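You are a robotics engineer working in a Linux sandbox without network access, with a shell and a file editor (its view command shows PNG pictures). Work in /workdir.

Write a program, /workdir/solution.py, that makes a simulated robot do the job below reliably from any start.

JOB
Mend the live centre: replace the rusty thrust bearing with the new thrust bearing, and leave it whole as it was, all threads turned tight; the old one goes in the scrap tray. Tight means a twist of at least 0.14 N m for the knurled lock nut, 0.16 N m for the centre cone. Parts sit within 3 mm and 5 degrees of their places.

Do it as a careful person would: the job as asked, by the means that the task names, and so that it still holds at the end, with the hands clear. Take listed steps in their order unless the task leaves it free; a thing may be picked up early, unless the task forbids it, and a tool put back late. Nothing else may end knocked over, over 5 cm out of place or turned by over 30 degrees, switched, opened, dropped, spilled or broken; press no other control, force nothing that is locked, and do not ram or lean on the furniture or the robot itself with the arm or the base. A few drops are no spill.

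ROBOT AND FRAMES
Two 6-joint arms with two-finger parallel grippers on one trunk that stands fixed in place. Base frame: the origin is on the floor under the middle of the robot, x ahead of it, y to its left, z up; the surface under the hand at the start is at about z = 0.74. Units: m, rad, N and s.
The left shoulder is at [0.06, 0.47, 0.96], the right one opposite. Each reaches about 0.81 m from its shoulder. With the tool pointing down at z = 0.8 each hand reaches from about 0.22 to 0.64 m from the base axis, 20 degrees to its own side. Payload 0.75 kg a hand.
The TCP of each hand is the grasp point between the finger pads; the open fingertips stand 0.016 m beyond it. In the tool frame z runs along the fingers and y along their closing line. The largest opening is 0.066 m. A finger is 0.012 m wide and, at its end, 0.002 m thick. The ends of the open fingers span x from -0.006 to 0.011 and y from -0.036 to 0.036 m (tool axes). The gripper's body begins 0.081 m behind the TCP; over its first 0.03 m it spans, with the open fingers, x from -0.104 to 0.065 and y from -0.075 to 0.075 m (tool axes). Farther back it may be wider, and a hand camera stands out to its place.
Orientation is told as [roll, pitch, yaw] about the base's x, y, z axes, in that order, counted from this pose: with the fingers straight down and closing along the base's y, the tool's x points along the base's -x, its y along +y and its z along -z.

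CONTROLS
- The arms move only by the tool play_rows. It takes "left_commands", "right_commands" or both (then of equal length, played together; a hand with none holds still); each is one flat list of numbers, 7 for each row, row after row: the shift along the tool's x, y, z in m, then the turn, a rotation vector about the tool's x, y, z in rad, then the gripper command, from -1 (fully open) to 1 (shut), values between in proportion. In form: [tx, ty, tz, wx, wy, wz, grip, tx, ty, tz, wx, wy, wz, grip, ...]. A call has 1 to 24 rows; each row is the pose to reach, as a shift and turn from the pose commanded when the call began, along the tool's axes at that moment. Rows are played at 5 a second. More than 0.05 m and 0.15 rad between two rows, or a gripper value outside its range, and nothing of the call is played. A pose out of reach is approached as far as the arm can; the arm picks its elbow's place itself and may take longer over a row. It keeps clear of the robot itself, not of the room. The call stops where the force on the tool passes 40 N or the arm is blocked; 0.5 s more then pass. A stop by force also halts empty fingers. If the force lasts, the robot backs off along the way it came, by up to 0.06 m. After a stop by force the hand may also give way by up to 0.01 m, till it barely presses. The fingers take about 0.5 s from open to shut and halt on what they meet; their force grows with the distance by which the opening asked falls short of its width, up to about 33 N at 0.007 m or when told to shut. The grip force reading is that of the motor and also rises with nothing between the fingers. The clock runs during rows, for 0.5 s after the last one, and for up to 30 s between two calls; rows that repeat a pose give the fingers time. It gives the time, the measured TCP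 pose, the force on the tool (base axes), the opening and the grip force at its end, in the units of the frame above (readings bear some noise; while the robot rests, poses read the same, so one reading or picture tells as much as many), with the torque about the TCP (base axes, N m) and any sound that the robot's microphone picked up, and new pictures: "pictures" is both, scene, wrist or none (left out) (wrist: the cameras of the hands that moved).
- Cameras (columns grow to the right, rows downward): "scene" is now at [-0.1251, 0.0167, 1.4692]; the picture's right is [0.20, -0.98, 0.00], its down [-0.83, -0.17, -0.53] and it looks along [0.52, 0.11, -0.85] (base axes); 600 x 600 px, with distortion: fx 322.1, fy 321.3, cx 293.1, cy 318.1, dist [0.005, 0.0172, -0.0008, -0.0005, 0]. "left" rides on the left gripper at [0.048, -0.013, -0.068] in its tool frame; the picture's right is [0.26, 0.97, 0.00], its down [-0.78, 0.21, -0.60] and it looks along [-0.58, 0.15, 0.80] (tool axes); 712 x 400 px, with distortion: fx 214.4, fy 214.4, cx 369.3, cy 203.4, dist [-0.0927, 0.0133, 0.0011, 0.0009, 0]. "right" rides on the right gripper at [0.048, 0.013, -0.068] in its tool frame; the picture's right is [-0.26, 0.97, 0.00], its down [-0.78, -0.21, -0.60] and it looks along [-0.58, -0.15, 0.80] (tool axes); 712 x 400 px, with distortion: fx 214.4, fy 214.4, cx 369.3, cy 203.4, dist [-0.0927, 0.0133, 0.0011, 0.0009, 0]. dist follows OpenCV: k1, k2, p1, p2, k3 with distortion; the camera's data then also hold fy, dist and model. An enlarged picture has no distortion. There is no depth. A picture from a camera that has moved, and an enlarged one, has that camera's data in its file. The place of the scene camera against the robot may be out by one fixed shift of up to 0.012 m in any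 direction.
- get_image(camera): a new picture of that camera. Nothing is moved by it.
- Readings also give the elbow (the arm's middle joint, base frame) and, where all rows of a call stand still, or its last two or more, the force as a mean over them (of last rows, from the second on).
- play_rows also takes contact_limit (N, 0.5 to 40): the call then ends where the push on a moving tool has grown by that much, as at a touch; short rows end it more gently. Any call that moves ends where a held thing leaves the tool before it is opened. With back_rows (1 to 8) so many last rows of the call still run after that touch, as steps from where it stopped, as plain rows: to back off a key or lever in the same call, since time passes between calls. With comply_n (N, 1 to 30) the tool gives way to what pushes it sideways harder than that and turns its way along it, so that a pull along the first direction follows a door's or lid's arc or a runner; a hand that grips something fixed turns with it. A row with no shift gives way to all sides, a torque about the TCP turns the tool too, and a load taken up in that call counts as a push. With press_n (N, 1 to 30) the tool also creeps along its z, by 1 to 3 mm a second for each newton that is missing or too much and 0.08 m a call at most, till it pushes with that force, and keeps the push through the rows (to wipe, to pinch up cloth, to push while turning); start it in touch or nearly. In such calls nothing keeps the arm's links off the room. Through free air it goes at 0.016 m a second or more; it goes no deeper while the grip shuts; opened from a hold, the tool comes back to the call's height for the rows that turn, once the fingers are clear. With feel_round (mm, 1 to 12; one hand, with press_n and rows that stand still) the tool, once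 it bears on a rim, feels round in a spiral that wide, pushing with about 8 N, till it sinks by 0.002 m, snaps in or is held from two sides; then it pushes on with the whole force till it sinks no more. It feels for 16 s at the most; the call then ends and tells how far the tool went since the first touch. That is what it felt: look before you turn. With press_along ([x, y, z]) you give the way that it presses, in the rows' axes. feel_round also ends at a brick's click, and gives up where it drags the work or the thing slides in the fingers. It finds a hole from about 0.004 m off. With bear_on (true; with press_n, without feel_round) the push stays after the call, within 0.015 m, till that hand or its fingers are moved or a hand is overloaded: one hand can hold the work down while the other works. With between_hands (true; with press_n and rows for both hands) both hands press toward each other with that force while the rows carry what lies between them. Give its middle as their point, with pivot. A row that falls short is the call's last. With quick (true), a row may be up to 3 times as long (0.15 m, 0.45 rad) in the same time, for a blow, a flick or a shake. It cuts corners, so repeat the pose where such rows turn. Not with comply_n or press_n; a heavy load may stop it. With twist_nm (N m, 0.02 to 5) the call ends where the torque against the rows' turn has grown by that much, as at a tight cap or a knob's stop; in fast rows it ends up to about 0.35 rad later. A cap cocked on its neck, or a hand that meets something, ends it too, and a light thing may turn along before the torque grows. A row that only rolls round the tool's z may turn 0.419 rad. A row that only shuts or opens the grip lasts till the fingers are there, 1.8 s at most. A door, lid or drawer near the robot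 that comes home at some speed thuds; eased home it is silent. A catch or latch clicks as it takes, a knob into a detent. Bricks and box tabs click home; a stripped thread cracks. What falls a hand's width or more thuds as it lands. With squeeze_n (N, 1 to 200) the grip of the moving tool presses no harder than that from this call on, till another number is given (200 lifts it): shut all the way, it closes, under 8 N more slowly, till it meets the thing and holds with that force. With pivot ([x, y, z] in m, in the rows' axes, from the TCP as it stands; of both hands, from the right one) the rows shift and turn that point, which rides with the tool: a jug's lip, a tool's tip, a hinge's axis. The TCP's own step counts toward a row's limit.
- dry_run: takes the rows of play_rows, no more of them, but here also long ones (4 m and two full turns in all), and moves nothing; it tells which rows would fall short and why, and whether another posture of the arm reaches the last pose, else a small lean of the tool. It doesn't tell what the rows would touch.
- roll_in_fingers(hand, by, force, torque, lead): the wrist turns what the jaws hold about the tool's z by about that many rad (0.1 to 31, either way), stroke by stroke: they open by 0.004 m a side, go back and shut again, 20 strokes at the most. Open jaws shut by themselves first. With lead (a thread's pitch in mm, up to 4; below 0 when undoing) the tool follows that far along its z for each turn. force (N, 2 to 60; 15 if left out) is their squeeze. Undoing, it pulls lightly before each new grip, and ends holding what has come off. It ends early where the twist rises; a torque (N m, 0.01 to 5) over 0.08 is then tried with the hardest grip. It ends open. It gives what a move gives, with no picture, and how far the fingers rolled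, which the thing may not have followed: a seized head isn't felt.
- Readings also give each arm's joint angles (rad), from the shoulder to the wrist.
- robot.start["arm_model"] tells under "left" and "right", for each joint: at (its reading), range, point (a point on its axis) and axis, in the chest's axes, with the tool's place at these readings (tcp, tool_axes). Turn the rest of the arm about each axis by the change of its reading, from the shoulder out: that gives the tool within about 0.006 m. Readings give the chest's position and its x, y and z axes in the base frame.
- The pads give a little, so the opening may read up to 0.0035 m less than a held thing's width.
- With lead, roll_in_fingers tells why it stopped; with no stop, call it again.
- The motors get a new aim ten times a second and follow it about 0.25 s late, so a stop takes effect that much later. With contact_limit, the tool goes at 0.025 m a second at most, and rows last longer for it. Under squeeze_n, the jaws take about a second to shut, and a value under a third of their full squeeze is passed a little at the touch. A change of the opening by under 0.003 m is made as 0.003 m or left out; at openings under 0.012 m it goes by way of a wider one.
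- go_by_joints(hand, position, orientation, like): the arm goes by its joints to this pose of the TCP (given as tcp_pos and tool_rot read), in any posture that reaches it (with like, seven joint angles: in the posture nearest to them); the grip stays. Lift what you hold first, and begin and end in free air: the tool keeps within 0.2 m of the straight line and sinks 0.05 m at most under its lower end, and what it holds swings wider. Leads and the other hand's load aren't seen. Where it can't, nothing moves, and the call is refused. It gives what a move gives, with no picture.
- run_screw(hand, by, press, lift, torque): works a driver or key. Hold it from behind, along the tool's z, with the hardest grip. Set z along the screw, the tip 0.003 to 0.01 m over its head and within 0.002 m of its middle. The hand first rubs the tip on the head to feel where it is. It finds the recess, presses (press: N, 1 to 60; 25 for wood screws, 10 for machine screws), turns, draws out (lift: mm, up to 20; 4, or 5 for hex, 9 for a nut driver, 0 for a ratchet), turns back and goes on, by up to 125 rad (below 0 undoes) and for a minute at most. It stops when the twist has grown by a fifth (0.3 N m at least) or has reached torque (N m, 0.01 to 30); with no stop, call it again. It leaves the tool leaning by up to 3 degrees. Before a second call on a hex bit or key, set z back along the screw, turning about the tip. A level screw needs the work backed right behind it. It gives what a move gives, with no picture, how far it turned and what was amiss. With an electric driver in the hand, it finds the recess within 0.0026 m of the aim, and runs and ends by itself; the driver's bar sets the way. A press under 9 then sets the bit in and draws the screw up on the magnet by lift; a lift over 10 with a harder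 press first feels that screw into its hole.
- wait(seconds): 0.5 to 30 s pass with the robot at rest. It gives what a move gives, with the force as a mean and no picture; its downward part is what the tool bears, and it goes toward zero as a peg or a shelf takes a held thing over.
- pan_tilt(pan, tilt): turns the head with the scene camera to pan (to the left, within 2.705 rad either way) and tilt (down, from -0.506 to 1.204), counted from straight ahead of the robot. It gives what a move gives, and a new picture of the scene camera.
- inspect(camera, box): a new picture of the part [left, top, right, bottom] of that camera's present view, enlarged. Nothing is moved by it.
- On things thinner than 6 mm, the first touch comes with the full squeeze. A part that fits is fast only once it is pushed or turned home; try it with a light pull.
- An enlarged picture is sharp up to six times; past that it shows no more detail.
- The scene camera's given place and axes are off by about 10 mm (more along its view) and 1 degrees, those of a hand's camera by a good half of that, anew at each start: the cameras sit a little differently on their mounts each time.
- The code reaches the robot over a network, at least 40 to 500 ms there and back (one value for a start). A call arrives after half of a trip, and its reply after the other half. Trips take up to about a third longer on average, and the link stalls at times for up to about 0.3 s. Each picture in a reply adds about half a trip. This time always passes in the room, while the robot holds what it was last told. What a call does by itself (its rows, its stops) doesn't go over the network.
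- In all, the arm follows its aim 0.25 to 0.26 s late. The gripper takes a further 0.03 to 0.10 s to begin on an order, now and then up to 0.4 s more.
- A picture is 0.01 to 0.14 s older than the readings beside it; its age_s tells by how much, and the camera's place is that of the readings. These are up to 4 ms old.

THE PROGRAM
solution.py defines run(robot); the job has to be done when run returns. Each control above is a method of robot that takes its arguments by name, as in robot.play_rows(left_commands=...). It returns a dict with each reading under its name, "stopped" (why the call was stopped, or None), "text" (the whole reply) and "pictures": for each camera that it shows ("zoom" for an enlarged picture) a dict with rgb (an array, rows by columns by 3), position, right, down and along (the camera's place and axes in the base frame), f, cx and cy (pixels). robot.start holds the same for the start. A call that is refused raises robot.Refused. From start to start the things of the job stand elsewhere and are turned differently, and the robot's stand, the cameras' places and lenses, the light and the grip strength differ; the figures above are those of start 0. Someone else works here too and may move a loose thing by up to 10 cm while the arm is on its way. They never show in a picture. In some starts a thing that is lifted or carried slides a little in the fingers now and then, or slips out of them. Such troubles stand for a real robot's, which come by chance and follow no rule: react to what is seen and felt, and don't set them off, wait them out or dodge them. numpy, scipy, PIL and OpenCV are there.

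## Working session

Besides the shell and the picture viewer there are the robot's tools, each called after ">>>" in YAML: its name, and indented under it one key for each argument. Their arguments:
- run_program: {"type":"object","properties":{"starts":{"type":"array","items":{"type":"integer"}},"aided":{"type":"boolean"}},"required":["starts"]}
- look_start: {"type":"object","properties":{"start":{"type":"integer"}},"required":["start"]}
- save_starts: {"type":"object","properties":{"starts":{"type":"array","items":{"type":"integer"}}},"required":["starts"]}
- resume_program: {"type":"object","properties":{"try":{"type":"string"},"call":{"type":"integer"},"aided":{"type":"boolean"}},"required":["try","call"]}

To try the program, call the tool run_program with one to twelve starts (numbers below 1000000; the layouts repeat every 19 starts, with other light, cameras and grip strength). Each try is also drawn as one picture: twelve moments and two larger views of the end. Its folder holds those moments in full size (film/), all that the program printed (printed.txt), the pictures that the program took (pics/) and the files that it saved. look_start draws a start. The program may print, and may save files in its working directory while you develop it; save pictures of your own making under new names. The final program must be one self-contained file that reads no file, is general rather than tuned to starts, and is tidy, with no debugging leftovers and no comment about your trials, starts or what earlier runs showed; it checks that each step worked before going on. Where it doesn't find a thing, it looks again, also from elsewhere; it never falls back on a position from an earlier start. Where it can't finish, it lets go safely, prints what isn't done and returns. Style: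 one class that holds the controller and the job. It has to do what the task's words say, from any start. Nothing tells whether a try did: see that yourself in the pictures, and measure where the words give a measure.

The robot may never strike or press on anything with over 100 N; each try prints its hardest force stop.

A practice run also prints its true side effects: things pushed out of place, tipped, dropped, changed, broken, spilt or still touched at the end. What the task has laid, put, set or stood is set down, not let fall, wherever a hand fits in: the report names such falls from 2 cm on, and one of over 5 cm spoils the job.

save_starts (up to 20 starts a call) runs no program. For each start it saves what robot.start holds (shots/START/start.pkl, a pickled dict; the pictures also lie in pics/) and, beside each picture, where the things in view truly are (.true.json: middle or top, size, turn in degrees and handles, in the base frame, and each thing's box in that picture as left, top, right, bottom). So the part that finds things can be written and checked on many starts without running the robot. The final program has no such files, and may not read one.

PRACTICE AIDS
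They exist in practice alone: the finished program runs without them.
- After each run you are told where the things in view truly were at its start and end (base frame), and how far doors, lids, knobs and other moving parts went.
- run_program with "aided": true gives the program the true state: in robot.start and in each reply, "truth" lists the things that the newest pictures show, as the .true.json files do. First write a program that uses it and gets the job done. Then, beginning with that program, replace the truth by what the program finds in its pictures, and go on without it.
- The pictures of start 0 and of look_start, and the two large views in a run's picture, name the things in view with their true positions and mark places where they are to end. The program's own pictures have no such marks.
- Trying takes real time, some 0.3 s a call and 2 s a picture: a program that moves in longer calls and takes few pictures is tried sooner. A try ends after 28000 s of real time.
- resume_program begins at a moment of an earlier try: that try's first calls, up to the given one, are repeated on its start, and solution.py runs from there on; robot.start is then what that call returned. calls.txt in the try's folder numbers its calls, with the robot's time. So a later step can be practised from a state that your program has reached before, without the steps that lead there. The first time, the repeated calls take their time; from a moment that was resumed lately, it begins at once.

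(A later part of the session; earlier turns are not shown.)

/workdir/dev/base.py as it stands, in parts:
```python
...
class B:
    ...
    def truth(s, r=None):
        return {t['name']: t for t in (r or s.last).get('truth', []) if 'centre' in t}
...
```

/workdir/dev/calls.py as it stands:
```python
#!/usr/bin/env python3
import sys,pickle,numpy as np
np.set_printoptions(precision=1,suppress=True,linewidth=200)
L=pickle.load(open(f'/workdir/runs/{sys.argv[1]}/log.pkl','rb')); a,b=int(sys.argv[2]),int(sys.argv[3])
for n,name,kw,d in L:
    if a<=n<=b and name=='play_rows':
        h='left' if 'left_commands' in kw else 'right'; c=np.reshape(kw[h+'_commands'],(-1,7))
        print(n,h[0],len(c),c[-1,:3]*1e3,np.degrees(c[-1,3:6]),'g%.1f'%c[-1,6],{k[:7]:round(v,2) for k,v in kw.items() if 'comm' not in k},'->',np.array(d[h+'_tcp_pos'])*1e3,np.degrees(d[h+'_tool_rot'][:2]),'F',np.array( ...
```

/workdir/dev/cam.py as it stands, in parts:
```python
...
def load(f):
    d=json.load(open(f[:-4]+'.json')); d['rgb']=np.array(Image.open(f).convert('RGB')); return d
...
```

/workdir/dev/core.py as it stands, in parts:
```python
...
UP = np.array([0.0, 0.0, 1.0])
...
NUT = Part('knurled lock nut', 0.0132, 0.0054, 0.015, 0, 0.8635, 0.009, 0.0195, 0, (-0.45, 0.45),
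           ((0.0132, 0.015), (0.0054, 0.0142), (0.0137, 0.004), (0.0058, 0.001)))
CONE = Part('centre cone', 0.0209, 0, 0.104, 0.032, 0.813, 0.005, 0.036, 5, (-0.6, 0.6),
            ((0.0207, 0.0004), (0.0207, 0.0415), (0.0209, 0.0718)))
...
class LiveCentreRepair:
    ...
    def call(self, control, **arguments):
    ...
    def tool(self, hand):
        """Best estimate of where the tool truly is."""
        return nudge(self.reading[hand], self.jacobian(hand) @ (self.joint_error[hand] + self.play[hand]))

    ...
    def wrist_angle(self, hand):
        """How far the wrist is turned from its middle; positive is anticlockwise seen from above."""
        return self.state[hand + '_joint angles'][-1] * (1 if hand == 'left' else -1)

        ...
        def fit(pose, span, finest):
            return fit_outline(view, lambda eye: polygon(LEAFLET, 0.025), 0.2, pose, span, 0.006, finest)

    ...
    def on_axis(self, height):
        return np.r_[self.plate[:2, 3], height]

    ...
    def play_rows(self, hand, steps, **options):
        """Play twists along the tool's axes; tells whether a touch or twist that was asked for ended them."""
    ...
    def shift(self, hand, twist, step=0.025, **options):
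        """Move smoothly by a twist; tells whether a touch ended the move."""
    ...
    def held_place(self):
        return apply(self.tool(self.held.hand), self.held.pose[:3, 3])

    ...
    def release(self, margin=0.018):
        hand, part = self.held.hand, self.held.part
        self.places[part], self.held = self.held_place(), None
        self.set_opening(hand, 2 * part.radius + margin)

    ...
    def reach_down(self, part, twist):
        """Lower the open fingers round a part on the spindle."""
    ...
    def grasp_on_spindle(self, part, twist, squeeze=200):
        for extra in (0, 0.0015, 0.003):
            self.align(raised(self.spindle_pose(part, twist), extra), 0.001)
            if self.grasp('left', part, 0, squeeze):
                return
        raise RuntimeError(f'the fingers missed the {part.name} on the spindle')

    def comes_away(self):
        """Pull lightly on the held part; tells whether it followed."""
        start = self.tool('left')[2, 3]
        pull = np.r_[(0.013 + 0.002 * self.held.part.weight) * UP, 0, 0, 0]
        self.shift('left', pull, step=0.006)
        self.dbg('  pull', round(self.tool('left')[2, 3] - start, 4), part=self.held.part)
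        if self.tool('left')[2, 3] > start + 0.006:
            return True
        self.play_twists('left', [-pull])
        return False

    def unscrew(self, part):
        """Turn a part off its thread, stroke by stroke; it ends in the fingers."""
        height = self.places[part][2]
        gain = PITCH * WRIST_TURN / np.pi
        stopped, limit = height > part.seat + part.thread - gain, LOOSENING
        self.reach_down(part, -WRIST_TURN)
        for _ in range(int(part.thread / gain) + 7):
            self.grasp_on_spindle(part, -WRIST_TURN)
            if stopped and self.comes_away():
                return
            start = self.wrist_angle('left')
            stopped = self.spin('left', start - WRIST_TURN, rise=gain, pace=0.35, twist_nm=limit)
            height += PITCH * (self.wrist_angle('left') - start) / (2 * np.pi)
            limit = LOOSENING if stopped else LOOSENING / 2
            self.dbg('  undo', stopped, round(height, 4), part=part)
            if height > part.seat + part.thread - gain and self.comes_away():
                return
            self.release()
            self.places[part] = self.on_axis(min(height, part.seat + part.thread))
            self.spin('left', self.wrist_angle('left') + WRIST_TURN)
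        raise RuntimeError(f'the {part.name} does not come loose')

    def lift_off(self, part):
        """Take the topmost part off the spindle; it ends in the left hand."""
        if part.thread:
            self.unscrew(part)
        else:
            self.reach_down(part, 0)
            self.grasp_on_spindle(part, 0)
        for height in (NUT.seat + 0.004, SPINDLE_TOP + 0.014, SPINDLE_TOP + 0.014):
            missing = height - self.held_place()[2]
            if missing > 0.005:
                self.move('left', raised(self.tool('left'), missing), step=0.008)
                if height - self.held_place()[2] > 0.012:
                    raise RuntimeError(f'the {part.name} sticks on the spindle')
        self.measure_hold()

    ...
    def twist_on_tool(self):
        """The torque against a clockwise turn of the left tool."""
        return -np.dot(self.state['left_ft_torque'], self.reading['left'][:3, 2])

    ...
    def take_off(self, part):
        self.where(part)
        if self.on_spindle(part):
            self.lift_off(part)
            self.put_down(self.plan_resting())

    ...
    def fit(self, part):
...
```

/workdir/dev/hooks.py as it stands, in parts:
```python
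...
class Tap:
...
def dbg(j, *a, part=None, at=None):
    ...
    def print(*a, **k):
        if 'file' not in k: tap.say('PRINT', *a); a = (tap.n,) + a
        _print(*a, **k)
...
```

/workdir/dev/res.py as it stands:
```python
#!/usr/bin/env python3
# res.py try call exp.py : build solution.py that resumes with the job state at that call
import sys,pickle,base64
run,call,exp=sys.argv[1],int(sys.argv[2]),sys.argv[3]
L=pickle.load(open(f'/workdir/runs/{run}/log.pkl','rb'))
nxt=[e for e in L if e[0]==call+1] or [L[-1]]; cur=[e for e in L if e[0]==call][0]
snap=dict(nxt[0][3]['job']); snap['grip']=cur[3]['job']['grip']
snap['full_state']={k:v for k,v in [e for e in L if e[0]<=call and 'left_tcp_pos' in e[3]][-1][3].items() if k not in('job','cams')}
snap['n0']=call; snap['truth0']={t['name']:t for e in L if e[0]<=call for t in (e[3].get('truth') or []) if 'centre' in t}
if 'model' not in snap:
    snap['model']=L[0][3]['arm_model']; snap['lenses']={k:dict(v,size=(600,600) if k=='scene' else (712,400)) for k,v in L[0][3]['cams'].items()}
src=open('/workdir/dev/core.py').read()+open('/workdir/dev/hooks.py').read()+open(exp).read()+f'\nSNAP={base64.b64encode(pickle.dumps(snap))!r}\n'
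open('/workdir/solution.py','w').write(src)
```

```bash
cd /workdir; cat > /tmp/a.py <<'E'
import sys,pickle,glob,numpy as np
np.set_printoptions(precision=1,suppress=True,linewidth=200)
rows=[]
for run in sorted(glob.glob('/workdir/runs/024_*')):
    L={e[0]:e for e in pickle.load(open(run+'/log.pkl','rb'))}
    for l in open(run+'/dbg.txt'):
        if '  pull' in l:
            n=int(l.split()[0]); d=L[n][3]; k=n-1
            c=np.reshape(L[n][2]['left_commands'],(-1,7))
            p=L[k][3]
            rows.append((d['left_gripper_width']>.03,float(l.split()[2]),run[-7:],n,round(c[-1,2]*1e3,1),'Fz %.1f -> %.1f'%(p['left_force'][2],d['left_force'][2]),l.split()[-3]))
for r in sorted(rows): print(*r)
E
python3 /tmp/a.py
```

```text
False 0.0028 start10 205 -20.6 Fz -0.4 -> -21.2 0.8715
False 0.0032 _start7 178 -21.4 Fz 0.4 -> -19.9 0.8715
False 0.0039 _start2 123 -22.0 Fz 0.0 -> -19.5 0.8715
False 0.004 _start3 156 -22.2 Fz 0.8 -> -18.6 0.8715
False 0.0043 start17 153 -21.3 Fz 2.0 -> -20.9 0.8715
False 0.0045 _start0 126 -22.0 Fz 0.1 -> -20.0 0.8715
False 0.0045 _start1 154 -21.5 Fz 1.1 -> -20.0 0.8715
False 0.0045 _start5 258 -20.4 Fz 0.8 -> -21.7 0.8715
False 0.0091 _start0 139 -22.0 Fz 0.3 -> -3.7 0.8815
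False 0.0097 _start3 171 -22.2 Fz -0.1 -> -3.8 0.8825
False 0.0113 _start2 136 -22.0 Fz 0.5 -> -4.1 0.8835
False 0.0114 _start7 191 -21.5 Fz 0.6 -> -3.8 0.8835
False 0.0121 _start1 167 -21.5 Fz -1.2 -> -4.7 0.8845
False 0.0122 start17 166 -21.3 Fz -0.3 -> -3.6 0.8845
False 0.0142 _start5 271 -20.4 Fz 0.4 -> -4.2 0.8865
False 0.0151 start10 218 -20.3 Fz 0.8 -> -3.2 0.8875
True 0.0047 _start0 57 -31.9 Fz 1.1 -> -30.9 0.8170
True 0.0057 _start2 57 -31.8 Fz 2.3 -> -30.9 0.8170
True 0.0062 _start3 63 -32.1 Fz 2.6 -> -27.1 0.8170
True 0.0063 _start5 102 -30.2 Fz 0.5 -> -24.0 0.8170
True 0.0065 _start7 57 -31.3 Fz -5.0 -> -24.7 0.8170
True 0.0067 start17 62 -31.1 Fz 1.7 -> -27.7 0.8170
True 0.0071 _start5 150 -30.2 Fz -0.2 -> -25.3 0.8170
True 0.0073 _start1 62 -31.4 Fz 2.4 -> -28.4 0.8170
True 0.0073 _start7 87 -31.3 Fz -0.2 -> -22.1 0.8170
True 0.0092 start10 72 -33.1 Fz 1.5 -> -24.1 0.8170
True 0.0144 _start2 70 -31.8 Fz 0.2 -> -8.8 0.8320
True 0.0158 _start0 70 -32.0 Fz -1.1 -> -8.4 0.8340
True 0.016 _start3 95 -32.1 Fz 0.6 -> -8.0 0.8340
True 0.0168 _start7 125 -31.3 Fz -1.9 -> -8.0 0.8350
True 0.0176 _start1 96 -31.4 Fz -0.9 -> -8.8 0.8360
True 0.0184 start17 96 -31.0 Fz -0.2 -> -7.9 0.8360
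True 0.0198 start10 123 -33.1 Fz -1.8 -> -7.1 0.8380
True 0.0199 _start5 201 -30.2 Fz -0.6 -> -8.4 0.8380
```

```bash
cd /workdir; f() { grep -v -e '  locate' -e '  align' runs/024_start$1/dbg.txt | cut -c1-150 | grep -v -e leaflet -e ' tray ' -e undo -e 'see scene' | awk -v a=$2 -v b=$3 '$1>=a && $1<=b'; }; f 0 225 700
```

```text
232 mount right [ 6.4425 -6.0922 -9.5445] [0.0229 0.1548 0.5702] 106 
243 joints right [ 0.1 -0.   0.7] [ 0.4 -0.5  0.5  1.4 -0.8  5.4] [0.427  0.1294] cost 10 [3, 3, 3, 3] 
248 see right rusty thrust bearing [0.3004 0.0018 0.7429] score 0.66 warm 0.68 TRUE z 0.7395 tilt 0 err [-1.6  1.4  3.4]
251 see right rusty thrust bearing [0.3005 0.0021 0.7427] score 0.62 warm 0.66 TRUE z 0.7395 tilt 0 err [-1.5  1.7  3.2]
251   pick [ 1.9  3.3 -0.9] [ 0.9 -0.1  0.4] 
253 see right rusty thrust bearing [0.3004 0.0021 0.743 ] score 0.60 warm 0.66 TRUE z 0.7395 tilt 0 err [-1.6  1.7  3.5]
253   pick [0.1 2.5 1.3] [ 0.4 -0.5  0.1] 
255 see right rusty thrust bearing [0.3005 0.0019 0.743 ] score 0.62 warm 0.66 TRUE z 0.7395 tilt 0 err [-1.5  1.5  3.5]
255   pick [-0.2  0.1  0.1] [ 0.2 -0.  -0. ] 
257   grasp rusty thrust bearing 0.0309 TRUE z 0.7405 tilt 0
259   hold rusty thrust bearing [ 3.2  0.  17.7] 0.6 [ 3.1  0.  17.8] 0.6 tip -0.5 TRUE z 0.7575 tilt 0 err [-0.9  1.4  2.7]
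259 put right rusty thrust bearing [ 0.4192 -0.1076  0.744 ] yaw -0.38 lean 0.0 gap 0.015 cost 0.26 
266   down True 0.0023 TRUE z 0.7445 tilt 0
269 see right rusty thrust bearing [ 0.4209 -0.1071  0.7466] score 0.57 warm 0.68 TRUE z 0.7435 tilt 0 err [-1.1  3.5  3.1]
269 STEP fit new thrust bearing 0  t 443 real 293
269 pick left new thrust bearing [0.3062 0.1449 0.74  ] yaw -0.92 lean 0.0 gap 0.027 cost 0.00 
276 see left new thrust bearing [0.3151 0.1429 0.7326] score 0.10 warm 0.00 TRUE z 0.7395 tilt 0 err [42.  77.5 -6.9]
276 PRINT Trouble: the new thrust bearing is not where it was.
276 STEP fit new thrust bearing 1  t 460 real 299
288 pick left new thrust bearing [0.2731 0.0661 0.74  ] yaw -1.09 lean 0.0 gap 0.054 cost 0.00 
293 see left new thrust bearing [0.2736 0.0645 0.7395] score 0.48 warm 0.00 TRUE z 0.7395 tilt 0 err [ 0.6 -0.9 -0. ]
296 see left new thrust bearing [0.2732 0.0644 0.7406] score 0.42 warm 0.01 TRUE z 0.7395 tilt 0 err [ 0.2 -1.   1.1]
296   pick [-0.5 -0.8 -3.3] [-0.1 -0.2 -0.3] 
298 see left new thrust bearing [0.2731 0.0645 0.7409] score 0.44 warm 0.01 TRUE z 0.7395 tilt 0 err [ 0.1 -0.9  1.4]
298   pick [0.1 0.5 0.5] [0.1 0.1 0.5] 
300   grasp new thrust bearing 0.0302 TRUE z 0.7405 tilt 0
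302   hold new thrust bearing [ 3.7  0.  17.3] 0.44 [ 3.7  0.  17.3] 0.44 tip 0.0 TRUE z 0.7555 tilt 0 err [-0.4  0.1  1.5]
306   hold new thrust bearing [ 3.4  0.  17.7] 0.54 [ 3.3  0.  17.7] 0.54 tip -0.5 TRUE z 0.8895 tilt 1 err [ 0.6 -0.3  0.6]
312   hold new thrust bearing [ 3.5  0.  17.4] 0.52 [ 3.3  0.  17.7] 0.53 tip -0.5 TRUE z 0.8845 tilt 0 err [0.7 0.2 1.1]
315   hold new thrust bearing [ 3.7  0.1 17.7] 0.43 [ 3.5  0.1 17.8] 0.43 tip 1.9 TRUE z 0.8235 tilt 0 err [0.  0.2 0.3]
315   pushed 5 0.8238 TRUE z 0.8235 tilt 0
321 see left new thrust bearing [0.427  0.1294 0.8245] score 0.43 warm 0.00 TRUE z 0.8235 tilt 0 err [0. 0. 1.]
321 STEP fit brass spacer 0  t 518 real 348
321 pick left brass spacer [0.3851 0.4138 0.744 ] yaw -0.69 lean 0.0 gap 0.008 cost 0.45 
326 see left brass spacer [0.385  0.4133 0.7437] score 0.61 warm 1.02 TRUE z 0.7440 tilt 0 err [ 2.  -0.1 -0.3]
329 see left brass spacer [0.385  0.4133 0.7439] score 0.61 warm 1.05 TRUE z 0.7440 tilt 0 err [ 2.  -0.1 -0.1]
329   pick [-0.5 -0.4 -3.4] [ 0.  -0.1 -0.3] 
331 see left brass spacer [0.385  0.4133 0.7441] score 0.60 warm 1.05 TRUE z 0.7440 tilt 0 err [ 2.  -0.1  0.1]
331   pick [-0.1  0.2 -0.4] [0.1 0.3 0.2] 
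333   grasp brass spacer 0.0214 TRUE z 0.7440 tilt 0
335   hold brass spacer [ 3.7  0.  20.5] 0.59 [ 3.7  0.  20.5] 0.59 tip 0.0 TRUE z 0.7640 tilt 0 err [2.4 0.4 0.5]
339   hold brass spacer [ 3.8  0.  20.3] 0.57 [ 3.8  0.  20.3] 0.57 tip 0.0 TRUE z 0.8900 tilt 1 err [0.1 0.5 1.1]
345   hold brass spacer [ 3.8  0.  20.3] 0.56 [ 3.8  0.  20.3] 0.56 tip 0.0 TRUE z 0.8850 tilt 0 err [0.1 0.4 0.5]
348   hold brass spacer [ 3.8  0.  20.1] 0.44 [ 4.2  0.  20.4] 0.48 tip 2.0 TRUE z 0.8570 tilt 1 err [ 0.8 -0.1  0.7]
348   pushed 5 0.8574 TRUE z 0.8570 tilt 1
352   hold brass spacer [ 4.2  0.  20.4] 0.51 [ 4.2  0.  20.4] 0.51 tip 0.0 TRUE z 0.8570 tilt 1 err [0.2 0.1 0.3]
352   pushed 6 0.8573 TRUE z 0.8570 tilt 1
356   hold brass spacer [ 4.3  0.  20. ] 0.46 [ 4.4  0.  20.1] 0.47 tip 0.5 TRUE z 0.8380 tilt 0 err [ 0.  -0.1  1.1]
356   pushed 8 0.8391 TRUE z 0.8380 tilt 0
362 see left brass spacer [0.427  0.1294 0.8391] score 0.45 warm 1.03 TRUE z 0.8380 tilt 0 err [0.  0.  1.1]
362 STEP fit sealed ball bearing 0  t 570 real 386
362 pick left sealed ball bearing [0.4711 0.2988 0.744 ] yaw -0.00 lean 0.0 gap 0.009 cost 0.40 
367 see left sealed ball bearing [0.4703 0.298  0.745 ] score 0.60 warm -0.98 TRUE z 0.7435 tilt 0 err [ 1.3 -0.4  1.5]
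370 see left sealed ball bearing [0.4704 0.2981 0.7448] score 0.58 warm -0.98 TRUE z 0.7435 tilt 0 err [ 1.4 -0.3  1.3]
370   pick [-0.4 -0.2 -5. ] [-0.1 -0.1 -0.5] 
372 see left sealed ball bearing [0.4706 0.298  0.7445] score 0.60 warm -0.99 TRUE z 0.7435 tilt 0 err [ 1.5 -0.4  1. ]
372   pick [1.1 0.3 0.3] [0.2 0.1 0.2] 
374   grasp sealed ball bearing 0.0309 TRUE z 0.7445 tilt 0
376   hold sealed ball bearing [ 2.3  0.  17.7] 0.52 [ 2.2  0.  17.7] 0.53 tip -0.6 TRUE z 0.7635 tilt 0 err [ 1.5 -0.5  0.1]
380   hold sealed ball bearing [ 2.4  0.  17.5] 0.58 [ 2.2  0.  17.7] 0.58 tip -0.6 TRUE z 0.8905 tilt 1 err [0.3 0.3 1.3]
384   hold sealed ball bearing [ 2.4  0.  17.5] 0.59 [ 2.2  0.  17.7] 0.59 tip -0.6 TRUE z 0.8845 tilt 0 err [-0.   0.7  1.4]
388   hold sealed ball bearing [ 2.3  0.  17.6] 0.57 [ 2.2  0.  17.7] 0.57 tip -0.6 TRUE z 0.8585 tilt 1 err [0.1 0.2 1.6]
388   pushed 5 0.8601 TRUE z 0.8585 tilt 1
392   hold sealed ball bearing [ 2.3  0.1 17.7] 0.54 [ 2.2  0.1 17.7] 0.54 tip -0.6 TRUE z 0.8545 tilt 0 err [0.2 0.2 0.5]
392   pushed 6 0.855 TRUE z 0.8545 tilt 0
396   hold sealed ball bearing [ 2.4  0.  17.5] 0.54 [ 2.2  0.  17.7] 0.54 tip -0.6 TRUE z 0.8525 tilt 0 err [0.2 0.2 0.6]
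396   pushed 8 0.8531 TRUE z 0.8525 tilt 0
402 see left sealed ball bearing [0.427  0.1294 0.854 ] score 0.49 warm -0.89 TRUE z 0.8525 tilt 0 err [0.  0.  1.5]
402 STEP fit knurled lock nut 0  t 618 real 426
402 pick left knurled lock nut [0.3892 0.2995 0.744 ] yaw -0.87 lean 0.0 gap 0.014 cost 0.27 
407 see left knurled lock nut [0.3881 0.2984 0.7454] score 0.48 warm -0.01 TRUE z 0.7435 tilt 0 err [ 1.1 -0.   1.9]
410 see left knurled lock nut [0.389  0.2983 0.7436] score 0.50 warm -0.01 TRUE z 0.7435 tilt 0 err [ 1.9 -0.2  0.1]
410   pick [ 2.6 -1.4 -5.5] [-0.3 -0.3  0.5] 
412 see left knurled lock nut [0.3891 0.2983 0.7438] score 0.48 warm -0.01 TRUE z 0.7435 tilt 0 err [ 2.1 -0.2  0.3]
412   pick [ 4.7 -1.7  2.7] [-0.2 -0.6  0.3] 
414 see left knurled lock nut [0.3891 0.2983 0.7438] score 0.47 warm -0.01 TRUE z 0.7435 tilt 0 err [ 2.1 -0.2  0.3]
414   pick [ 0.5 -0.5  0.5] [-0.2  0.  -0.4] 
416   grasp knurled lock nut 0.0254 TRUE z 0.7445 tilt 0
418   hold knurled lock nut [ 2.3  0.2 18.8] 0.5 [ 2.6  0.2 18.7] 0.51 tip 1.0 TRUE z 0.7635 tilt 0 err [ 2.2 -0.7  0.1]
422   hold knurled lock nut [ 3.1 -0.1 17.9] 0.45 [ 3.3 -0.1 17.7] 0.46 tip 0.5 TRUE z 0.8925 tilt 0 err [-0.4  0.   0.9]
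432   hold knurled lock nut [ 3.1 -0.1 17.9] 0.45 [ 3.1 -0.1 17.9] 0.45 tip 0.0 TRUE z 0.8865 tilt 0 err [-0.2  0.3  0.8]
435   hold knurled lock nut [ 2.4  0.2 18.9] 0.45 [ 2.4  0.2 18.9] 0.45 tip 0.0 TRUE z 0.8735 tilt 0 err [0.7 0.1 0.7]
435   pushed 5 0.8742 TRUE z 0.8735 tilt 0
442   grasp knurled lock nut 0.0258 TRUE z 0.8725 tilt 0
444   stroke False 0.03 -2.646 TRUE z 0.8715 tilt 0
449   grasp knurled lock nut 0.026 TRUE z 0.8715 tilt 0
451   stroke False 0.02 -2.644 TRUE z 0.8695 tilt 0
461   grasp knurled lock nut 0.0256 TRUE z 0.8695 tilt 0
463   stroke False 0.05 -2.641 TRUE z 0.8685 tilt 0
468   grasp knurled lock nut 0.0256 TRUE z 0.8685 tilt 0
470   stroke False 0.03 -2.637 TRUE z 0.8675 tilt 0
475   grasp knurled lock nut 0.026 TRUE z 0.8675 tilt 0
477   stroke False 0.0 -2.641 TRUE z 0.8665 tilt 0
487   grasp knurled lock nut 0.026 TRUE z 0.8665 tilt 0
489   stroke False 0.02 -2.649 TRUE z 0.8645 tilt 0
494   grasp knurled lock nut 0.0252 TRUE z 0.8645 tilt 0
496   stroke False 0.09 -2.63 TRUE z 0.8635 tilt 0
501   grasp knurled lock nut 0.0256 TRUE z 0.8635 tilt 0
503   stroke True -0.19 2.491 TRUE z 0.8635 tilt 0
505 see left knurled lock nut [0.427  0.1294 0.8641] score 0.38 warm -0.02 TRUE z 0.8635 tilt 0 err [0.  0.  0.6]
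528   tighten 0.03 [-0.13 -0.03  0.01  0.07  0.11  0.18  0.19  0.17  0.23  0.22  0.24  0.23  0.23  0.24  0.27  0.23  0.23  0.25  0.2   0.23  0.25  0.2
535 see left knurled lock nut [0.427  0.1294 0.8655] score 0.37 warm -0.01 TRUE z 0.8635 tilt 0 err [0. 0. 2.]
535 STEP fit centre cone 0  t 810 real 554
535 pick left centre cone [0.473  0.4109 0.744 ] yaw -0.79 lean 0.0 gap 0.015 cost 0.23 
540 see left centre cone [0.4726 0.4114 0.7439] score 0.39 warm -0.04 TRUE z 0.7440 tilt 0 err [ 1.6 -0.  -0.1]
543 see left centre cone [0.4731 0.4115 0.7432] score 0.44 warm -0.01 TRUE z 0.7440 tilt 0 err [ 2.1  0.1 -0.8]
543   pick [-0.6 -0.1 -5.1] [-0.2 -0.1 -0.1] 
545 see left centre cone [0.4734 0.4116 0.7429] score 0.43 warm 0.00 TRUE z 0.7440 tilt 0 err [ 2.3  0.2 -1.1]
545   pick [-0.5  1.2  0.5] [0.  0.1 0. ] 
547   grasp centre cone 0.0418 TRUE z 0.7440 tilt 0
549   hold centre cone [ 3.2  0.1 35.8] 0.42 [ 3.3  0.1 35.7] 0.42 tip 0.0 TRUE z 0.7710 tilt 0 err [ 1.5  0.7 -1.2]
553   hold centre cone [ 3.3  0.1 35.7] 0.44 [ 3.4  0.1 35.7] 0.44 tip 0.1 TRUE z 0.8930 tilt 0 err [ 0.2  0.9 -0.8]
559   hold centre cone [ 3.2  0.1 35.8] 0.43 [ 3.3  0.1 35.5] 0.43 tip -0.1 TRUE z 0.8870 tilt 0 err [ 0.   0.4 -0.7]
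562   hold centre cone [ 3.5  0.1 36. ] 0.44 [ 3.4  0.1 35.9] 0.44 tip -0.1 TRUE z 0.8180 tilt 0 err [ 0.2  0.  -0.9]
562   pushed 5 0.8171 TRUE z 0.8180 tilt 0
569   grasp centre cone 0.0414 TRUE z 0.8180 tilt 0
571   stroke False 0.0 -2.644 TRUE z 0.8170 tilt 0
576   grasp centre cone 0.0409 TRUE z 0.8170 tilt 0
578   stroke False 0.03 -2.644 TRUE z 0.8150 tilt 0
588   grasp centre cone 0.0416 TRUE z 0.8150 tilt 0
590   stroke False 0.06 -2.637 TRUE z 0.8140 tilt 0
598   grasp centre cone 0.0418 TRUE z 0.8140 tilt 0
600   stroke True -0.19 0.29 TRUE z 0.8130 tilt 0
602 see left centre cone [0.427  0.1294 0.8132] score 0.41 warm -0.01 TRUE z 0.8130 tilt 0 err [0.  0.  0.2]
616   tighten 0.03 [-0.13  0.07  0.1   0.18  0.23  0.19  0.26  0.23  0.2   0.22  0.23  0.29  0.27] 
623 see left centre cone [0.427  0.1294 0.8132] score 0.46 warm -0.01 TRUE z 0.8130 tilt 0 err [0.  0.  0.2]
624 END t 945 real 643
```

```bash
cd /workdir; grep -H -A1 -e tighten runs/024_*/dbg.txt | grep -v -e '--' -e locate -e align | cut -c9-220 | sed 's/dbg.txt//'; grep -H 'stroke True' runs/024_*/dbg.txt | cut -c9-100
```

```text
_start0/:528   tighten 0.03 [-0.13 -0.03  0.01  0.07  0.11  0.18  0.19  0.17  0.23  0.22  0.24  0.23  0.23  0.24  0.27  0.23  0.23  0.25  0.2   0.23  0.25  0.26] 
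_start0/:616   tighten 0.03 [-0.13  0.07  0.1   0.18  0.23  0.19  0.26  0.23  0.2   0.22  0.23  0.29  0.27] 
_start1/:507   tighten 0.02 [-0.22 -0.09 -0.05  0.05  0.07  0.19  0.15  0.14  0.23  0.24  0.24  0.24  0.26  0.22  0.22  0.23  0.26  0.22  0.24  0.23  0.26  0.27] 
_start1/:602   tighten 0.01 [-0.23 -0.06 -0.    0.04  0.21  0.24  0.24  0.27] 
_start10/:787   tighten 0.03 [-0.01  0.04  0.    0.    0.03  0.05  0.07  0.03  0.06  0.07  0.07  0.12  0.07  0.13  0.15  0.11  0.13  0.13  0.14  0.14  0.15  0.17] 
_start10/:817   tighten 0.03 [-0.13 -0.03  0.02  0.11  0.14  0.13  0.14  0.16  0.23  0.22  0.25  0.19  0.23  0.25  0.26  0.26] 
_start10/:995   tighten 0.04 [-0.15 -0.1   0.04  0.15  0.2   0.23  0.26  0.27] 
_start17/:506   tighten 0.03 [-0.24 -0.06  0.03  0.14  0.18  0.21  0.17  0.25  0.16  0.21  0.26  0.29] 
_start17/:616   tighten 0.05 [-0.14 -0.05  0.09  0.15  0.17  0.13  0.14  0.17  0.16  0.14  0.19  0.17  0.14  0.21  0.18  0.2   0.17  0.22  0.2   0.23  0.24  0.22] 
_start2/:517   tighten 0.05 [-0.18 -0.11 -0.02  0.08  0.13  0.16  0.16  0.13  0.18  0.17  0.23  0.23  0.24  0.23  0.18  0.21  0.25  0.19  0.22  0.23  0.25  0.28] 
_start2/:616   tighten 0.03 [-0.02  0.02  0.1   0.07  0.07  0.05  0.11  0.1   0.1   0.09  0.16  0.13  0.14  0.13  0.19  0.13  0.15  0.13  0.13  0.18  0.18  0.21] 
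_start2/:638   tighten 0.03 [-0.29 -0.2  -0.04  0.01  0.11  0.26  0.24  0.27] 
_start3/:561   tighten 0.03 [-0.17 -0.07  0.05  0.11  0.18  0.18  0.22  0.22  0.17  0.23  0.26  0.23  0.24  0.26  0.27] 
_start3/:661   tighten 0.06 [-0.22 -0.09  0.    0.04  0.17  0.22  0.21  0.21  0.19  0.21  0.2   0.28  0.24  0.26] 
_start5/:657   tighten 0.04 [-0.16 -0.09  0.01  0.07  0.12  0.15  0.15  0.17  0.17  0.27  0.3   0.24] 
_start5/:760   tighten 0.05 [-0.29 -0.19 -0.06  0.01  0.14  0.22  0.25  0.25  0.26] 
_start0/dbg.txt:503   stroke True -0.19 2.491 TRUE z 0.8635 tilt 0
_start0/dbg.txt:600   stroke True -0.19 0.29 TRUE z 0.8130 tilt 0
_start1/dbg.txt:482   stroke True -0.28 2.438 TRUE z 0.8635 tilt 0
_start1/dbg.txt:591   stroke True -0.26 -0.246 TRUE z 0.8130 tilt 0
_start10/dbg.txt:762   stroke True -0.02 2.382 TRUE z 0.8635 tilt 0
_start10/dbg.txt:798   stroke True -0.21 2.613 TRUE z 0.8635 tilt 0
_start10/dbg.txt:984   stroke True -0.2 -0.105 TRUE z 0.8130 tilt 0
_start17/dbg.txt:491   stroke True -0.19 1.888 TRUE z 0.8635 tilt 0
_start17/dbg.txt:591   stroke True -0.17 0.005 TRUE z 0.8130 tilt 0
_start2/dbg.txt:492   stroke True -0.21 2.386 TRUE z 0.8635 tilt 0
_start2/dbg.txt:591   stroke True -0.1 0.182 TRUE z 0.8130 tilt 0
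_start2/dbg.txt:627   stroke True -0.33 2.386 TRUE z 0.8130 tilt 0
_start3/dbg.txt:543   stroke True -0.18 -2.597 TRUE z 0.8635 tilt 0
_start3/dbg.txt:644   stroke True -0.23 0.101 TRUE z 0.8130 tilt 0
_start5/dbg.txt:642   stroke True -0.2 2.299 TRUE z 0.8635 tilt 0
_start5/dbg.txt:748   stroke True -0.36 -0.08 TRUE z 0.8130 tilt 0
```

```bash
cd /workdir; f() { grep -v -e '  locate' -e '  align' runs/024_start$1/dbg.txt | cut -c1-150 | grep -v -e leaflet -e ' tray ' -e undo -e 'see scene' | awk -v a=$2 -v b=$3 '$1>=a && $1<=b'; }; f 10 290 480; echo; awk '$1>=835 && $1<=862' runs/024_start10/dbg.txt | cut -c1-120; python3 dev/calls.py 024_start10 298 306 | cut -c1-200
```

```text
303   grasp rusty thrust bearing 0.0302 TRUE z 0.8235 tilt 0
304 PRINT Trouble: the rusty thrust bearing sticks on the spindle.
304 STEP scrap rusty thrust bearing 1  t 453 real 298
308   hold rusty thrust bearing [ 4.3 -0.1 21.5] 0.45 [ 4.2 -0.1 21.5] 0.47 tip -0.5 TRUE z 0.8285 tilt 1 err [-0.3  0.   1.3]
308   pushed 5 0.8298 TRUE z 0.8285 tilt 1
312   hold rusty thrust bearing [ 4.4 -0.1 21.4] 0.43 [ 4.2 -0.1 21.6] 0.45 tip -0.5 TRUE z 0.8285 tilt 0 err [-0.3  0.4  1. ]
312   pushed 6 0.8295 TRUE z 0.8285 tilt 0
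316   hold rusty thrust bearing [ 4.3 -0.1 21.5] 0.48 [ 4.1 -0.1 21.5] 0.52 tip -1.0 TRUE z 0.8235 tilt 0 err [ 0.1 -0.2  0.5]
316   pushed 8 0.824 TRUE z 0.8235 tilt 0
323 see left rusty thrust bearing [0.4848 0.0813 0.8246] score 0.52 warm 0.64 TRUE z 0.8235 tilt 0 err [0.  0.  1.1]
349   grasp rusty thrust bearing 0.0302 TRUE z 0.8235 tilt 0
352   hold rusty thrust bearing [ 2.6 -0.1 20.8] 0.62 [ 2.5 -0.1 20.8] 0.63 tip -0.5 TRUE z 0.8935 tilt 4 err [0.  0.3 1.2]
352 put left rusty thrust bearing [ 0.34 -0.02  0.74] yaw -1.05 lean 0.0 gap 0.024 cost 0.22 
357   down True 0.0258 TRUE z 0.7645 tilt 1
359   down True 0.0158 TRUE z 0.7545 tilt 2
361   down True 0.0013 TRUE z 0.7405 tilt 0
364 see left rusty thrust bearing [ 0.338  -0.0171  0.7413] score 0.65 warm 0.66 TRUE z 0.7395 tilt 0 err [ 0.2 -0.4  1.8]
364 pick right rusty thrust bearing [ 0.338  -0.0171  0.74  ] yaw 1.93 lean 0.0 gap 0.026 cost 0.05 
372 mount right [ 1.3187 -1.7783 -3.5337] [ 0.1428 -0.0569 -0.7344] 103 
383 joints right [-0.1  0.2 -0.7] [-1.   0.5 -1.1  0.6  0.8 -0.2] [0.4848 0.0813] cost 7 [3, 3, 3, 3, 3] 
388 see right rusty thrust bearing [0.3566 0.0032 0.7424] score 0.04 warm -0.00 
388 PRINT Trouble: the rusty thrust bearing is not where it was.
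388 STEP scrap rusty thrust bearing 2  t 564 real 371
400 pick right rusty thrust bearing [ 0.3414 -0.0855  0.74  ] yaw 0.68 lean 0.0 gap 0.023 cost 0.01 
406 see right rusty thrust bearing [ 0.3419 -0.0848  0.7401] score 0.62 warm 0.69 TRUE z 0.7395 tilt 0 err [ 2.1 -0.2  0.6]
409 see right rusty thrust bearing [ 0.3415 -0.0852  0.7396] score 0.61 warm 0.66 TRUE z 0.7395 tilt 0 err [ 1.7 -0.5  0.1]
409   pick [ 0.9 -0.3 -3.2] [ 0.3 -0.2 -0. ] 
411 see right rusty thrust bearing [ 0.3417 -0.0853  0.7394] score 0.61 warm 0.67 TRUE z 0.7395 tilt 0 err [ 1.9 -0.7 -0.1]
411   pick [2.5 4.4 3.1] [ 0.3 -0.3  0.1] 
413 see right rusty thrust bearing [ 0.3418 -0.0853  0.7396] score 0.61 warm 0.66 TRUE z 0.7395 tilt 0 err [ 2.  -0.7  0.1]
413   pick [-0.2 -0.1 -0.1] [ 0.1 -0.2 -0.1] 
415   grasp rusty thrust bearing 0.0307 TRUE z 0.7405 tilt 0
417   hold rusty thrust bearing [ 2.6 -0.4 19.4] 0.57 [ 2.6 -0.4 19.4] 0.57 tip 0.0 TRUE z 0.7575 tilt 1 err [ 2.8 -0.4 -1.6]
417 put right rusty thrust bearing [ 0.4552 -0.0755  0.744 ] yaw 0.65 lean 0.0 gap 0.015 cost 0.22 
423   down True -0.0008 TRUE z 0.7435 tilt 0
426 see right rusty thrust bearing [ 0.4552 -0.0757  0.7436] score 0.59 warm 0.67 TRUE z 0.7435 tilt 0 err [ 2.4 -4.1  0.1]
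426 STEP fit new thrust bearing 0  t 620 real 412
426 pick right new thrust bearing [ 0.6035 -0.0257  0.74  ] yaw 0.56 lean 0.6 gap 0.006 cost 1.12 
432 see right new thrust bearing [ 0.6049 -0.034   0.7412] score 0.42 warm 0.05 TRUE z 0.7395 tilt 0 err [ 3.1 -7.3  1.7]
435 see right new thrust bearing [ 0.6039 -0.0343  0.742 ] score 0.39 warm 0.05 TRUE z 0.7395 tilt 0 err [ 2.1 -7.7  2.5]
435   pick [ -4.2  -2.5 -12.2] [-0.8  0.6  0.2] 
437 see right new thrust bearing [ 0.6049 -0.0336  0.7412] score 0.35 warm 0.04 TRUE z 0.7395 tilt 0 err [ 3.1 -6.9  1.7]
437   pick [2.7 0.6 2. ] [ 0.5  0.  -0.4] 
439 see right new thrust bearing [ 0.6037 -0.0343  0.7414] score 0.34 warm 0.04 TRUE z 0.7395 tilt 0 err [ 1.9 -7.7  1.9]
439   pick [-1.7  1.2  1.5] [-0.  -0.1  0.1] 
441 see right new thrust bearing [ 0.6046 -0.034   0.7417] score 0.35 warm 0.04 TRUE z 0.7395 tilt 0 err [ 2.8 -7.3  2.2]
441   pick [ 1.7 -0.2  2. ] [ 0.1  0.1 -0.3] 
443 see right new thrust bearing [ 0.6035 -0.0343  0.742 ] score 0.38 warm 0.04 TRUE z 0.7395 tilt 0 err [ 1.7 -7.7  2.5]
443   pick [-0.6 -1.1 -0.7] [-0.3 -0.7  0.5] 
445   grasp new thrust bearing 0.0302 TRUE z 0.7405 tilt 0
447   hold new thrust bearing [ 8.9 -0.2 20. ] 0.4 [ 9.2 -0.2 19.9] 0.42 tip 1.0 TRUE z 0.7505 tilt 1 err [ 2.8 -7.   2. ]
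447 put right new thrust bearing [0.34 0.14 0.74] yaw 1.14 lean 0.6 gap 0.058 cost 0.60 
453   down True 0.0255 TRUE z 0.7665 tilt 0
455   down True -0.001 TRUE z 0.7405 tilt 1
458 see right new thrust bearing [0.339  0.1429 0.7394] score 0.50 warm 0.02 TRUE z 0.7395 tilt 0 err [ 4.2 -1.4 -0.1]
458 pick left new thrust bearing [0.339  0.1429 0.74  ] yaw -0.86 lean 0.0 gap 0.041 cost 0.00 
466 see left new thrust bearing [0.3354 0.1426 0.7399] score 0.51 warm -0.00 TRUE z 0.7395 tilt 0 err [ 0.6 -1.7  0.4]
469 see left new thrust bearing [0.335  0.1433 0.7406] score 0.45 warm 0.00 TRUE z 0.7395 tilt 0 err [ 0.2 -1.1  1.1]
469   pick [ 1.  -0.1 -1.9] [-0.3 -0.3 -0.1] 
471 see left new thrust bearing [0.3353 0.143  0.7404] score 0.50 warm 0.00 TRUE z 0.7395 tilt 0 err [ 0.5 -1.3  0.9]
471   pick [ 2.3 -2.6  1.4] [-0.1 -0.3 -0.1] 
473 see left new thrust bearing [0.335  0.1431 0.7405] score 0.48 warm 0.00 TRUE z 0.7395 tilt 0 err [ 0.2 -1.2  1. ]
473   pick [-0.   0.   0.4] [-0.2 -0.1 -0.1] 
475   grasp new thrust bearing 0.0305 TRUE z 0.7405 tilt 0
477   hold new thrust bearing [ 2.6  0.  17.9] 0.41 [ 2.4  0.  17.9] 0.44 tip -1.0 TRUE z 0.7585 tilt 1 err [ 0.2 -0.8  0.7]

835 see left centre cone [0.5257 0.362  0.743 ] score 0.38 warm 0.00 TRUE z 0.7440 tilt 0 err [-0.1 -0.3 -1. ]
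835   pick [1.3 1.5 0.3] [ 0.  -0.2  0. ] 
837 see left centre cone [0.5257 0.3618 0.7431] score 0.42 warm -0.00 TRUE z 0.7440 tilt 0 err [-0.1 -0.5 -0.9]
837   pick [-0.8 -0.8 -0.1] [-0.  -0.1 -0. ] 
839   grasp centre cone 0.0415 TRUE z 0.7440 tilt 0
841   hold centre cone [ 3.4 -0.2 35.6] 0.39 [ 3.4 -0.2 35.6] 0.39 tip 0.0 TRUE z 0.7670 tilt 1 err [ 0.4 -0.3 -1.3]
846   hold centre cone [ 3.4 -0.2 35.6] 0.39 [ 3.6 -0.2 35.6] 0.4 tip 0.2 TRUE z 0.9010 tilt 4 err [-0.5  0.6  0.2]
847   locate 3 [-0.02  0.    0.   -0.1  -0.02 -0.1 ] 0.1 
847   align [ -1.    0.8 -15.4] [ 0.8  0.9 -0.4] 
849   locate 3 [-0.08 -0.01 -0.   -0.06  0.02 -0.11] 0.2 
849   align [-0.7 -1.4  1.4] [-0.1 -0.2  0.2] 
851   locate 3 [-0.04  0.01  0.   -0.09 -0.03 -0.13] 0.5 
851   align [-0.5 -0.9  1.3] [-0.2 -0.2  0.2] 
853   locate 3 [-0.06 -0.01 -0.01 -0.06  0.01 -0.12] 0.2 
853   align [1.  1.9 4.5] [-0.1 -0.1 -0.3] 
855   locate 3 [-0.05  0.02  0.   -0.09 -0.04 -0.1 ] 0.2 
855   align [-1.7 -0.8 -4.5] [0.1 0.2 0.2] 
857   locate 3 [-0.05  0.    0.   -0.05 -0.02 -0.1 ] 0.2 
857   align [1.  0.5 1.9] [ 0.1 -0.2 -0.3] 
859   locate 3 [-0.08  0.   -0.   -0.06 -0.01 -0.14] 0.3 
859   align [-0.8 -1.6  0.4] [-0.2  0.1  0.3] 
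860 PRINT Trouble: the hand could not be brought into line with the spindle.
860 STEP fit centre cone 1  t 1192 real 807
298 l 11 [-0.1  0.5 -2.3] [0.1 0.1 0.4] g-0.6 {} -> [482.4  80.4 843.8] [-0.8  1.3] F [ 3.3 -3.   2.2] Tz 0.03 w 0.0523 j6 0.04 
300 l 11 [0.2 0.1 2.4] [-0.   0.  -0.3] g-0.6 {} -> [482.   81.9 839.7] [-0.7  1.5] F [-5.9  6.6 -0.2] Tz 0.02 w 0.0523 j6 0.042 
302 l 1 [ -2.7  -2.4 -10.1] [ 0.1 -1.  -0.1] g-0.6 {} -> [483.3  81.1 843.8] [-0.7  1.3] F [-7.5  6.4 -1.6] Tz 0.0 w 0.0523 j6 0.042 
303 l 2 [0. 0. 0.] [0. 0. 0.] g1.0 {'squeeze': 200} -> [483.5  80.1 844.9] [-0.8  1. ] F [ 9.  -6.8  5.4] Tz -0.01 w 0.0302 j6 0.047 
304 l 8 [  1.3  -0.9 -49.7] [ 0.1 -1.9 -0. ] g1.0 {} -> [482.7  80.7 876.3] [-0.9  0.4] F [ 5.4 -4.4 -6. ] Tz -0.01 w 0.0302 j6 0.047 
305 l 1 [ 4.2  0.1 16.1] [-0.1  1.6  0. ] g1.0 {} -> [482.5  80.9 876.5] [-0.8 -0.2] F [ 15.7 -14.    2.2] Tz -0.02 w 0.0302 j6 0.047 
306 l 12 [ 0.1  0.3 41.5] [-0.1  1.2 -0. ] g1.0 {'contact': 5} -> [483.   80.4 850.4] [-0.8  0.4] F [ 8.9 -9.4  0.3] Tz 0.0 w 0.0302 j6 0.047 in row 11 
```

```bash
cd /workdir; python3 - <<'E'
s=open('dev/core.py').read()
def rep(a,b,n=1):
    global s
    assert s.count(a)==n,(s.count(a),a)
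    s=s.replace(a,b)
rep('''        pull = np.r_[(0.013 + 0.002 * self.held.part.weight) * UP, 0, 0, 0]
        self.shift('left', pull, step=0.006)
        self.dbg('  pull', round(self.tool('left')[2, 3] - start, 4), part=self.held.part)
        if self.tool('left')[2, 3] > start + 0.006:
''','''        pull = np.r_[(0.013 + 0.0008 * self.held.part.weight) * UP, 0, 0, 0]
        self.shift('left', pull, step=0.006)
        self.dbg('  pull', round(self.tool('left')[2, 3] - start, 4), self.state['left_force'][2], part=self.held.part)
        if self.tool('left')[2, 3] > start + 0.011 or -self.state['left_force'][2] < 11 + 0.5 * self.held.part.weight:
''')
rep('''            if height > part.seat + part.thread - gain and self.comes_away():''','''            if height > part.seat + part.thread - 0.0005 and self.comes_away():''')
rep('''                if height - self.held_place()[2] > 0.012:
''','''                if -self.state['left_force'][2] > 24:
''')
open('dev/core.py','w').write(s)
E
cat > dev/x2.py <<'E'
def go(j, tap):
    def curve(part, step, n):
        out = []
        for k in range(n):
            j.play_rows('left', [[0, 0, 0, 0, 0, step]] * 2)
            tq = j.twist_on_tool()
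            if k % 3 == 2:
                j.call('get_image', camera='left'); out.append('%.2f/%d/%.2f' % (tq, tap.truth[part.name]['yaw'], j.wrist_angle('left')))
            else: out.append('%.2f' % tq)
        print(part.name, step, ' '.join(out))
    for part in (CONE, NUT):
        j.reach_down(part, 0); j.grasp_on_spindle(part, 0)
        curve(part, -0.012, 54)
        if part is CONE:
            j.release(); j.places[part] = j.on_axis(part.seat); j.take_off(CONE)
    curve(NUT, 0.024, 72)
    j.release(); j.places[NUT] = j.on_axis(NUT.seat)
    j.fit(CONE)
    j.reach_down(CONE, 0); j.grasp_on_spindle(CONE, 0)
    curve(CONE, 0.024, 54)
    j.release()
E
python3 dev/res.py 024_start0 624 dev/x2.py
```

```text
(no output)
```

>>> resume_program:
  try: "024_start0"
  call: 624
  aided: true

```text
start 0: the program ran to its end; ended at 1477 s after 498 calls; force stops 0; side effects: none; picture: runs/025_start0/film.png
truly, at the start (base frame, m): thrust bearing middle [0.309, 0.144, 0.747], turned 104.0 degrees; centre cone middle [0.43, 0.13, 0.865], turned -90.0 degrees; scrap tray top [0.423, -0.107, 0.744], turned 67.0 degrees; scrap tray middle [0.423, -0.107, 0.755], turned 67.0 degrees; green parts tray middle [0.43, 0.355, 0.746], turned -90.0 degrees
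truly, at the end (base frame, m): centre cone middle [0.43, 0.13, 0.865], turned -14.0 degrees; rusty thrust bearing middle [0.425, -0.11, 0.751], turned 164.0 degrees; scrap tray top [0.423, -0.107, 0.744], turned 67.0 degrees; green parts tray middle [0.431, 0.355, 0.746], turned -90.0 degrees; scrap tray middle [0.423, -0.107, 0.755], turned 67.0 degrees; leaflet middle [0.704, 0.122, 0.873], turned -100.0 degrees
712 centre cone -0.012 -0.16 -0.22 -0.30/-66/0.01 -0.27 -0.26 -0.26/-63/0.05 -0.27 -0.28 -0.24/-61/0.08 -0.25 -0.23 -0.24/-59/0.13 -0.22 -0.20 -0.12/-56/0.17 -0.19 -0.21 -0.19/-54/0.21 -0.19 -0.12 -0.14/-52/0.25 -0.11 -0.14 -0.14/-50/0.29 -0.08 -0.11 -0.04/-47/0.33 -0.06 -0.04 -0.00/-45/0.37 -0.03 -0.05 -0.04/-43/0.40 -0.04 -0.08 -0.06/-41/0.43 -0.03 -0.09 -0.05/-39/0.47 0.00 -0.02 -0.04/-37/0.51 -0.07 -0.08 -0.09/-35/0.55 -0.08 -0.03 -0.04/-33/0.58 -0.06 -0.00 -0.04/-31/0.61 -0.03 0.00 -0.08/-29/0.65
847 knurled lock nut -0.012 -0.04 -0.15 -0.21/134/0.01 -0.18 -0.20 -0.19/134/0.05 -0.15 -0.16 -0.14/134/0.10 -0.05 -0.08 -0.08/134/0.14 -0.13 -0.12 -0.08/134/0.17 -0.17 -0.17 -0.20/134/0.19 -0.28 -0.29 -0.25/135/0.23 -0.29 -0.25 -0.24/137/0.26 -0.29 -0.27 -0.26/139/0.30 -0.25 -0.26 -0.24/141/0.34 -0.21 -0.22 -0.23/144/0.38 -0.22 -0.24 -0.22/145/0.41 -0.17 -0.20 -0.18/148/0.45 -0.13 -0.15 -0.21/150/0.50 -0.14 -0.14 -0.15/152/0.53 -0.13 -0.12 -0.13/154/0.57 -0.09 -0.11 -0.10/157/0.61 -0.08 -0.08 -0.03/159/0.65
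943 knurled lock nut 0.024 0.05 0.08 0.08/156/0.60 0.12 0.10 0.10/152/0.53 0.13 0.12 0.17/148/0.46 0.20 0.18 0.22/145/0.39 0.20 0.23 0.19/141/0.32 0.24 0.26 0.28/138/0.26 0.26 0.27 0.27/134/0.18 0.34 0.41 0.46/133/0.13 0.50 0.51 0.49/133/0.07 0.49 0.47 0.44/133/-0.01 0.42 0.38 0.18/133/-0.11 0.29 0.24 0.26/133/-0.18 0.31 0.34 0.36/133/-0.24 0.42 0.45 0.16/133/-0.34 0.20 0.25 0.20/133/-0.39 0.26 0.35 0.33/133/-0.45 0.40 0.42 0.40/133/-0.52 0.39 0.39 0.19/133/-0.62 0.25 0.21 0.21/133/-0.69 0.25 0.29 0.31/133/-0.76 0.38 0.37 0.39/133/-0.82 0.37 0.17 0.22/133/-0.90 0.31 0.14 0.19/133/-0.98 -0.02 -0.07 -0.01/133/-1.08
1121 centre cone 0.024 0.23 0.25 0.13/-7/-0.05 0.09 0.12 0.12/-7/-0.13 0.13 0.32 0.36/-8/-0.17 0.36 0.30 0.35/-11/-0.24 0.32 0.33 0.55/-14/-0.30 0.58 0.65 0.70/-14/-0.35 0.71 0.72 0.74/-14/-0.42 0.66 0.70 0.71/-14/-0.49 0.67 0.61 0.30/-14/-0.61 0.36 0.37 0.44/-14/-0.67 0.41 0.48 0.49/-14/-0.73 0.52 0.61 0.64/-14/-0.79 0.65 0.32 0.51/-14/-0.87 0.62 0.31 0.02/-14/-1.01 -0.03 0.07 0.12/-14/-1.06 0.20 0.34 0.27/-14/-1.12 0.40 0.41 0.43/-14/-1.17 0.28 0.45 0.59/-14/-1.23
```

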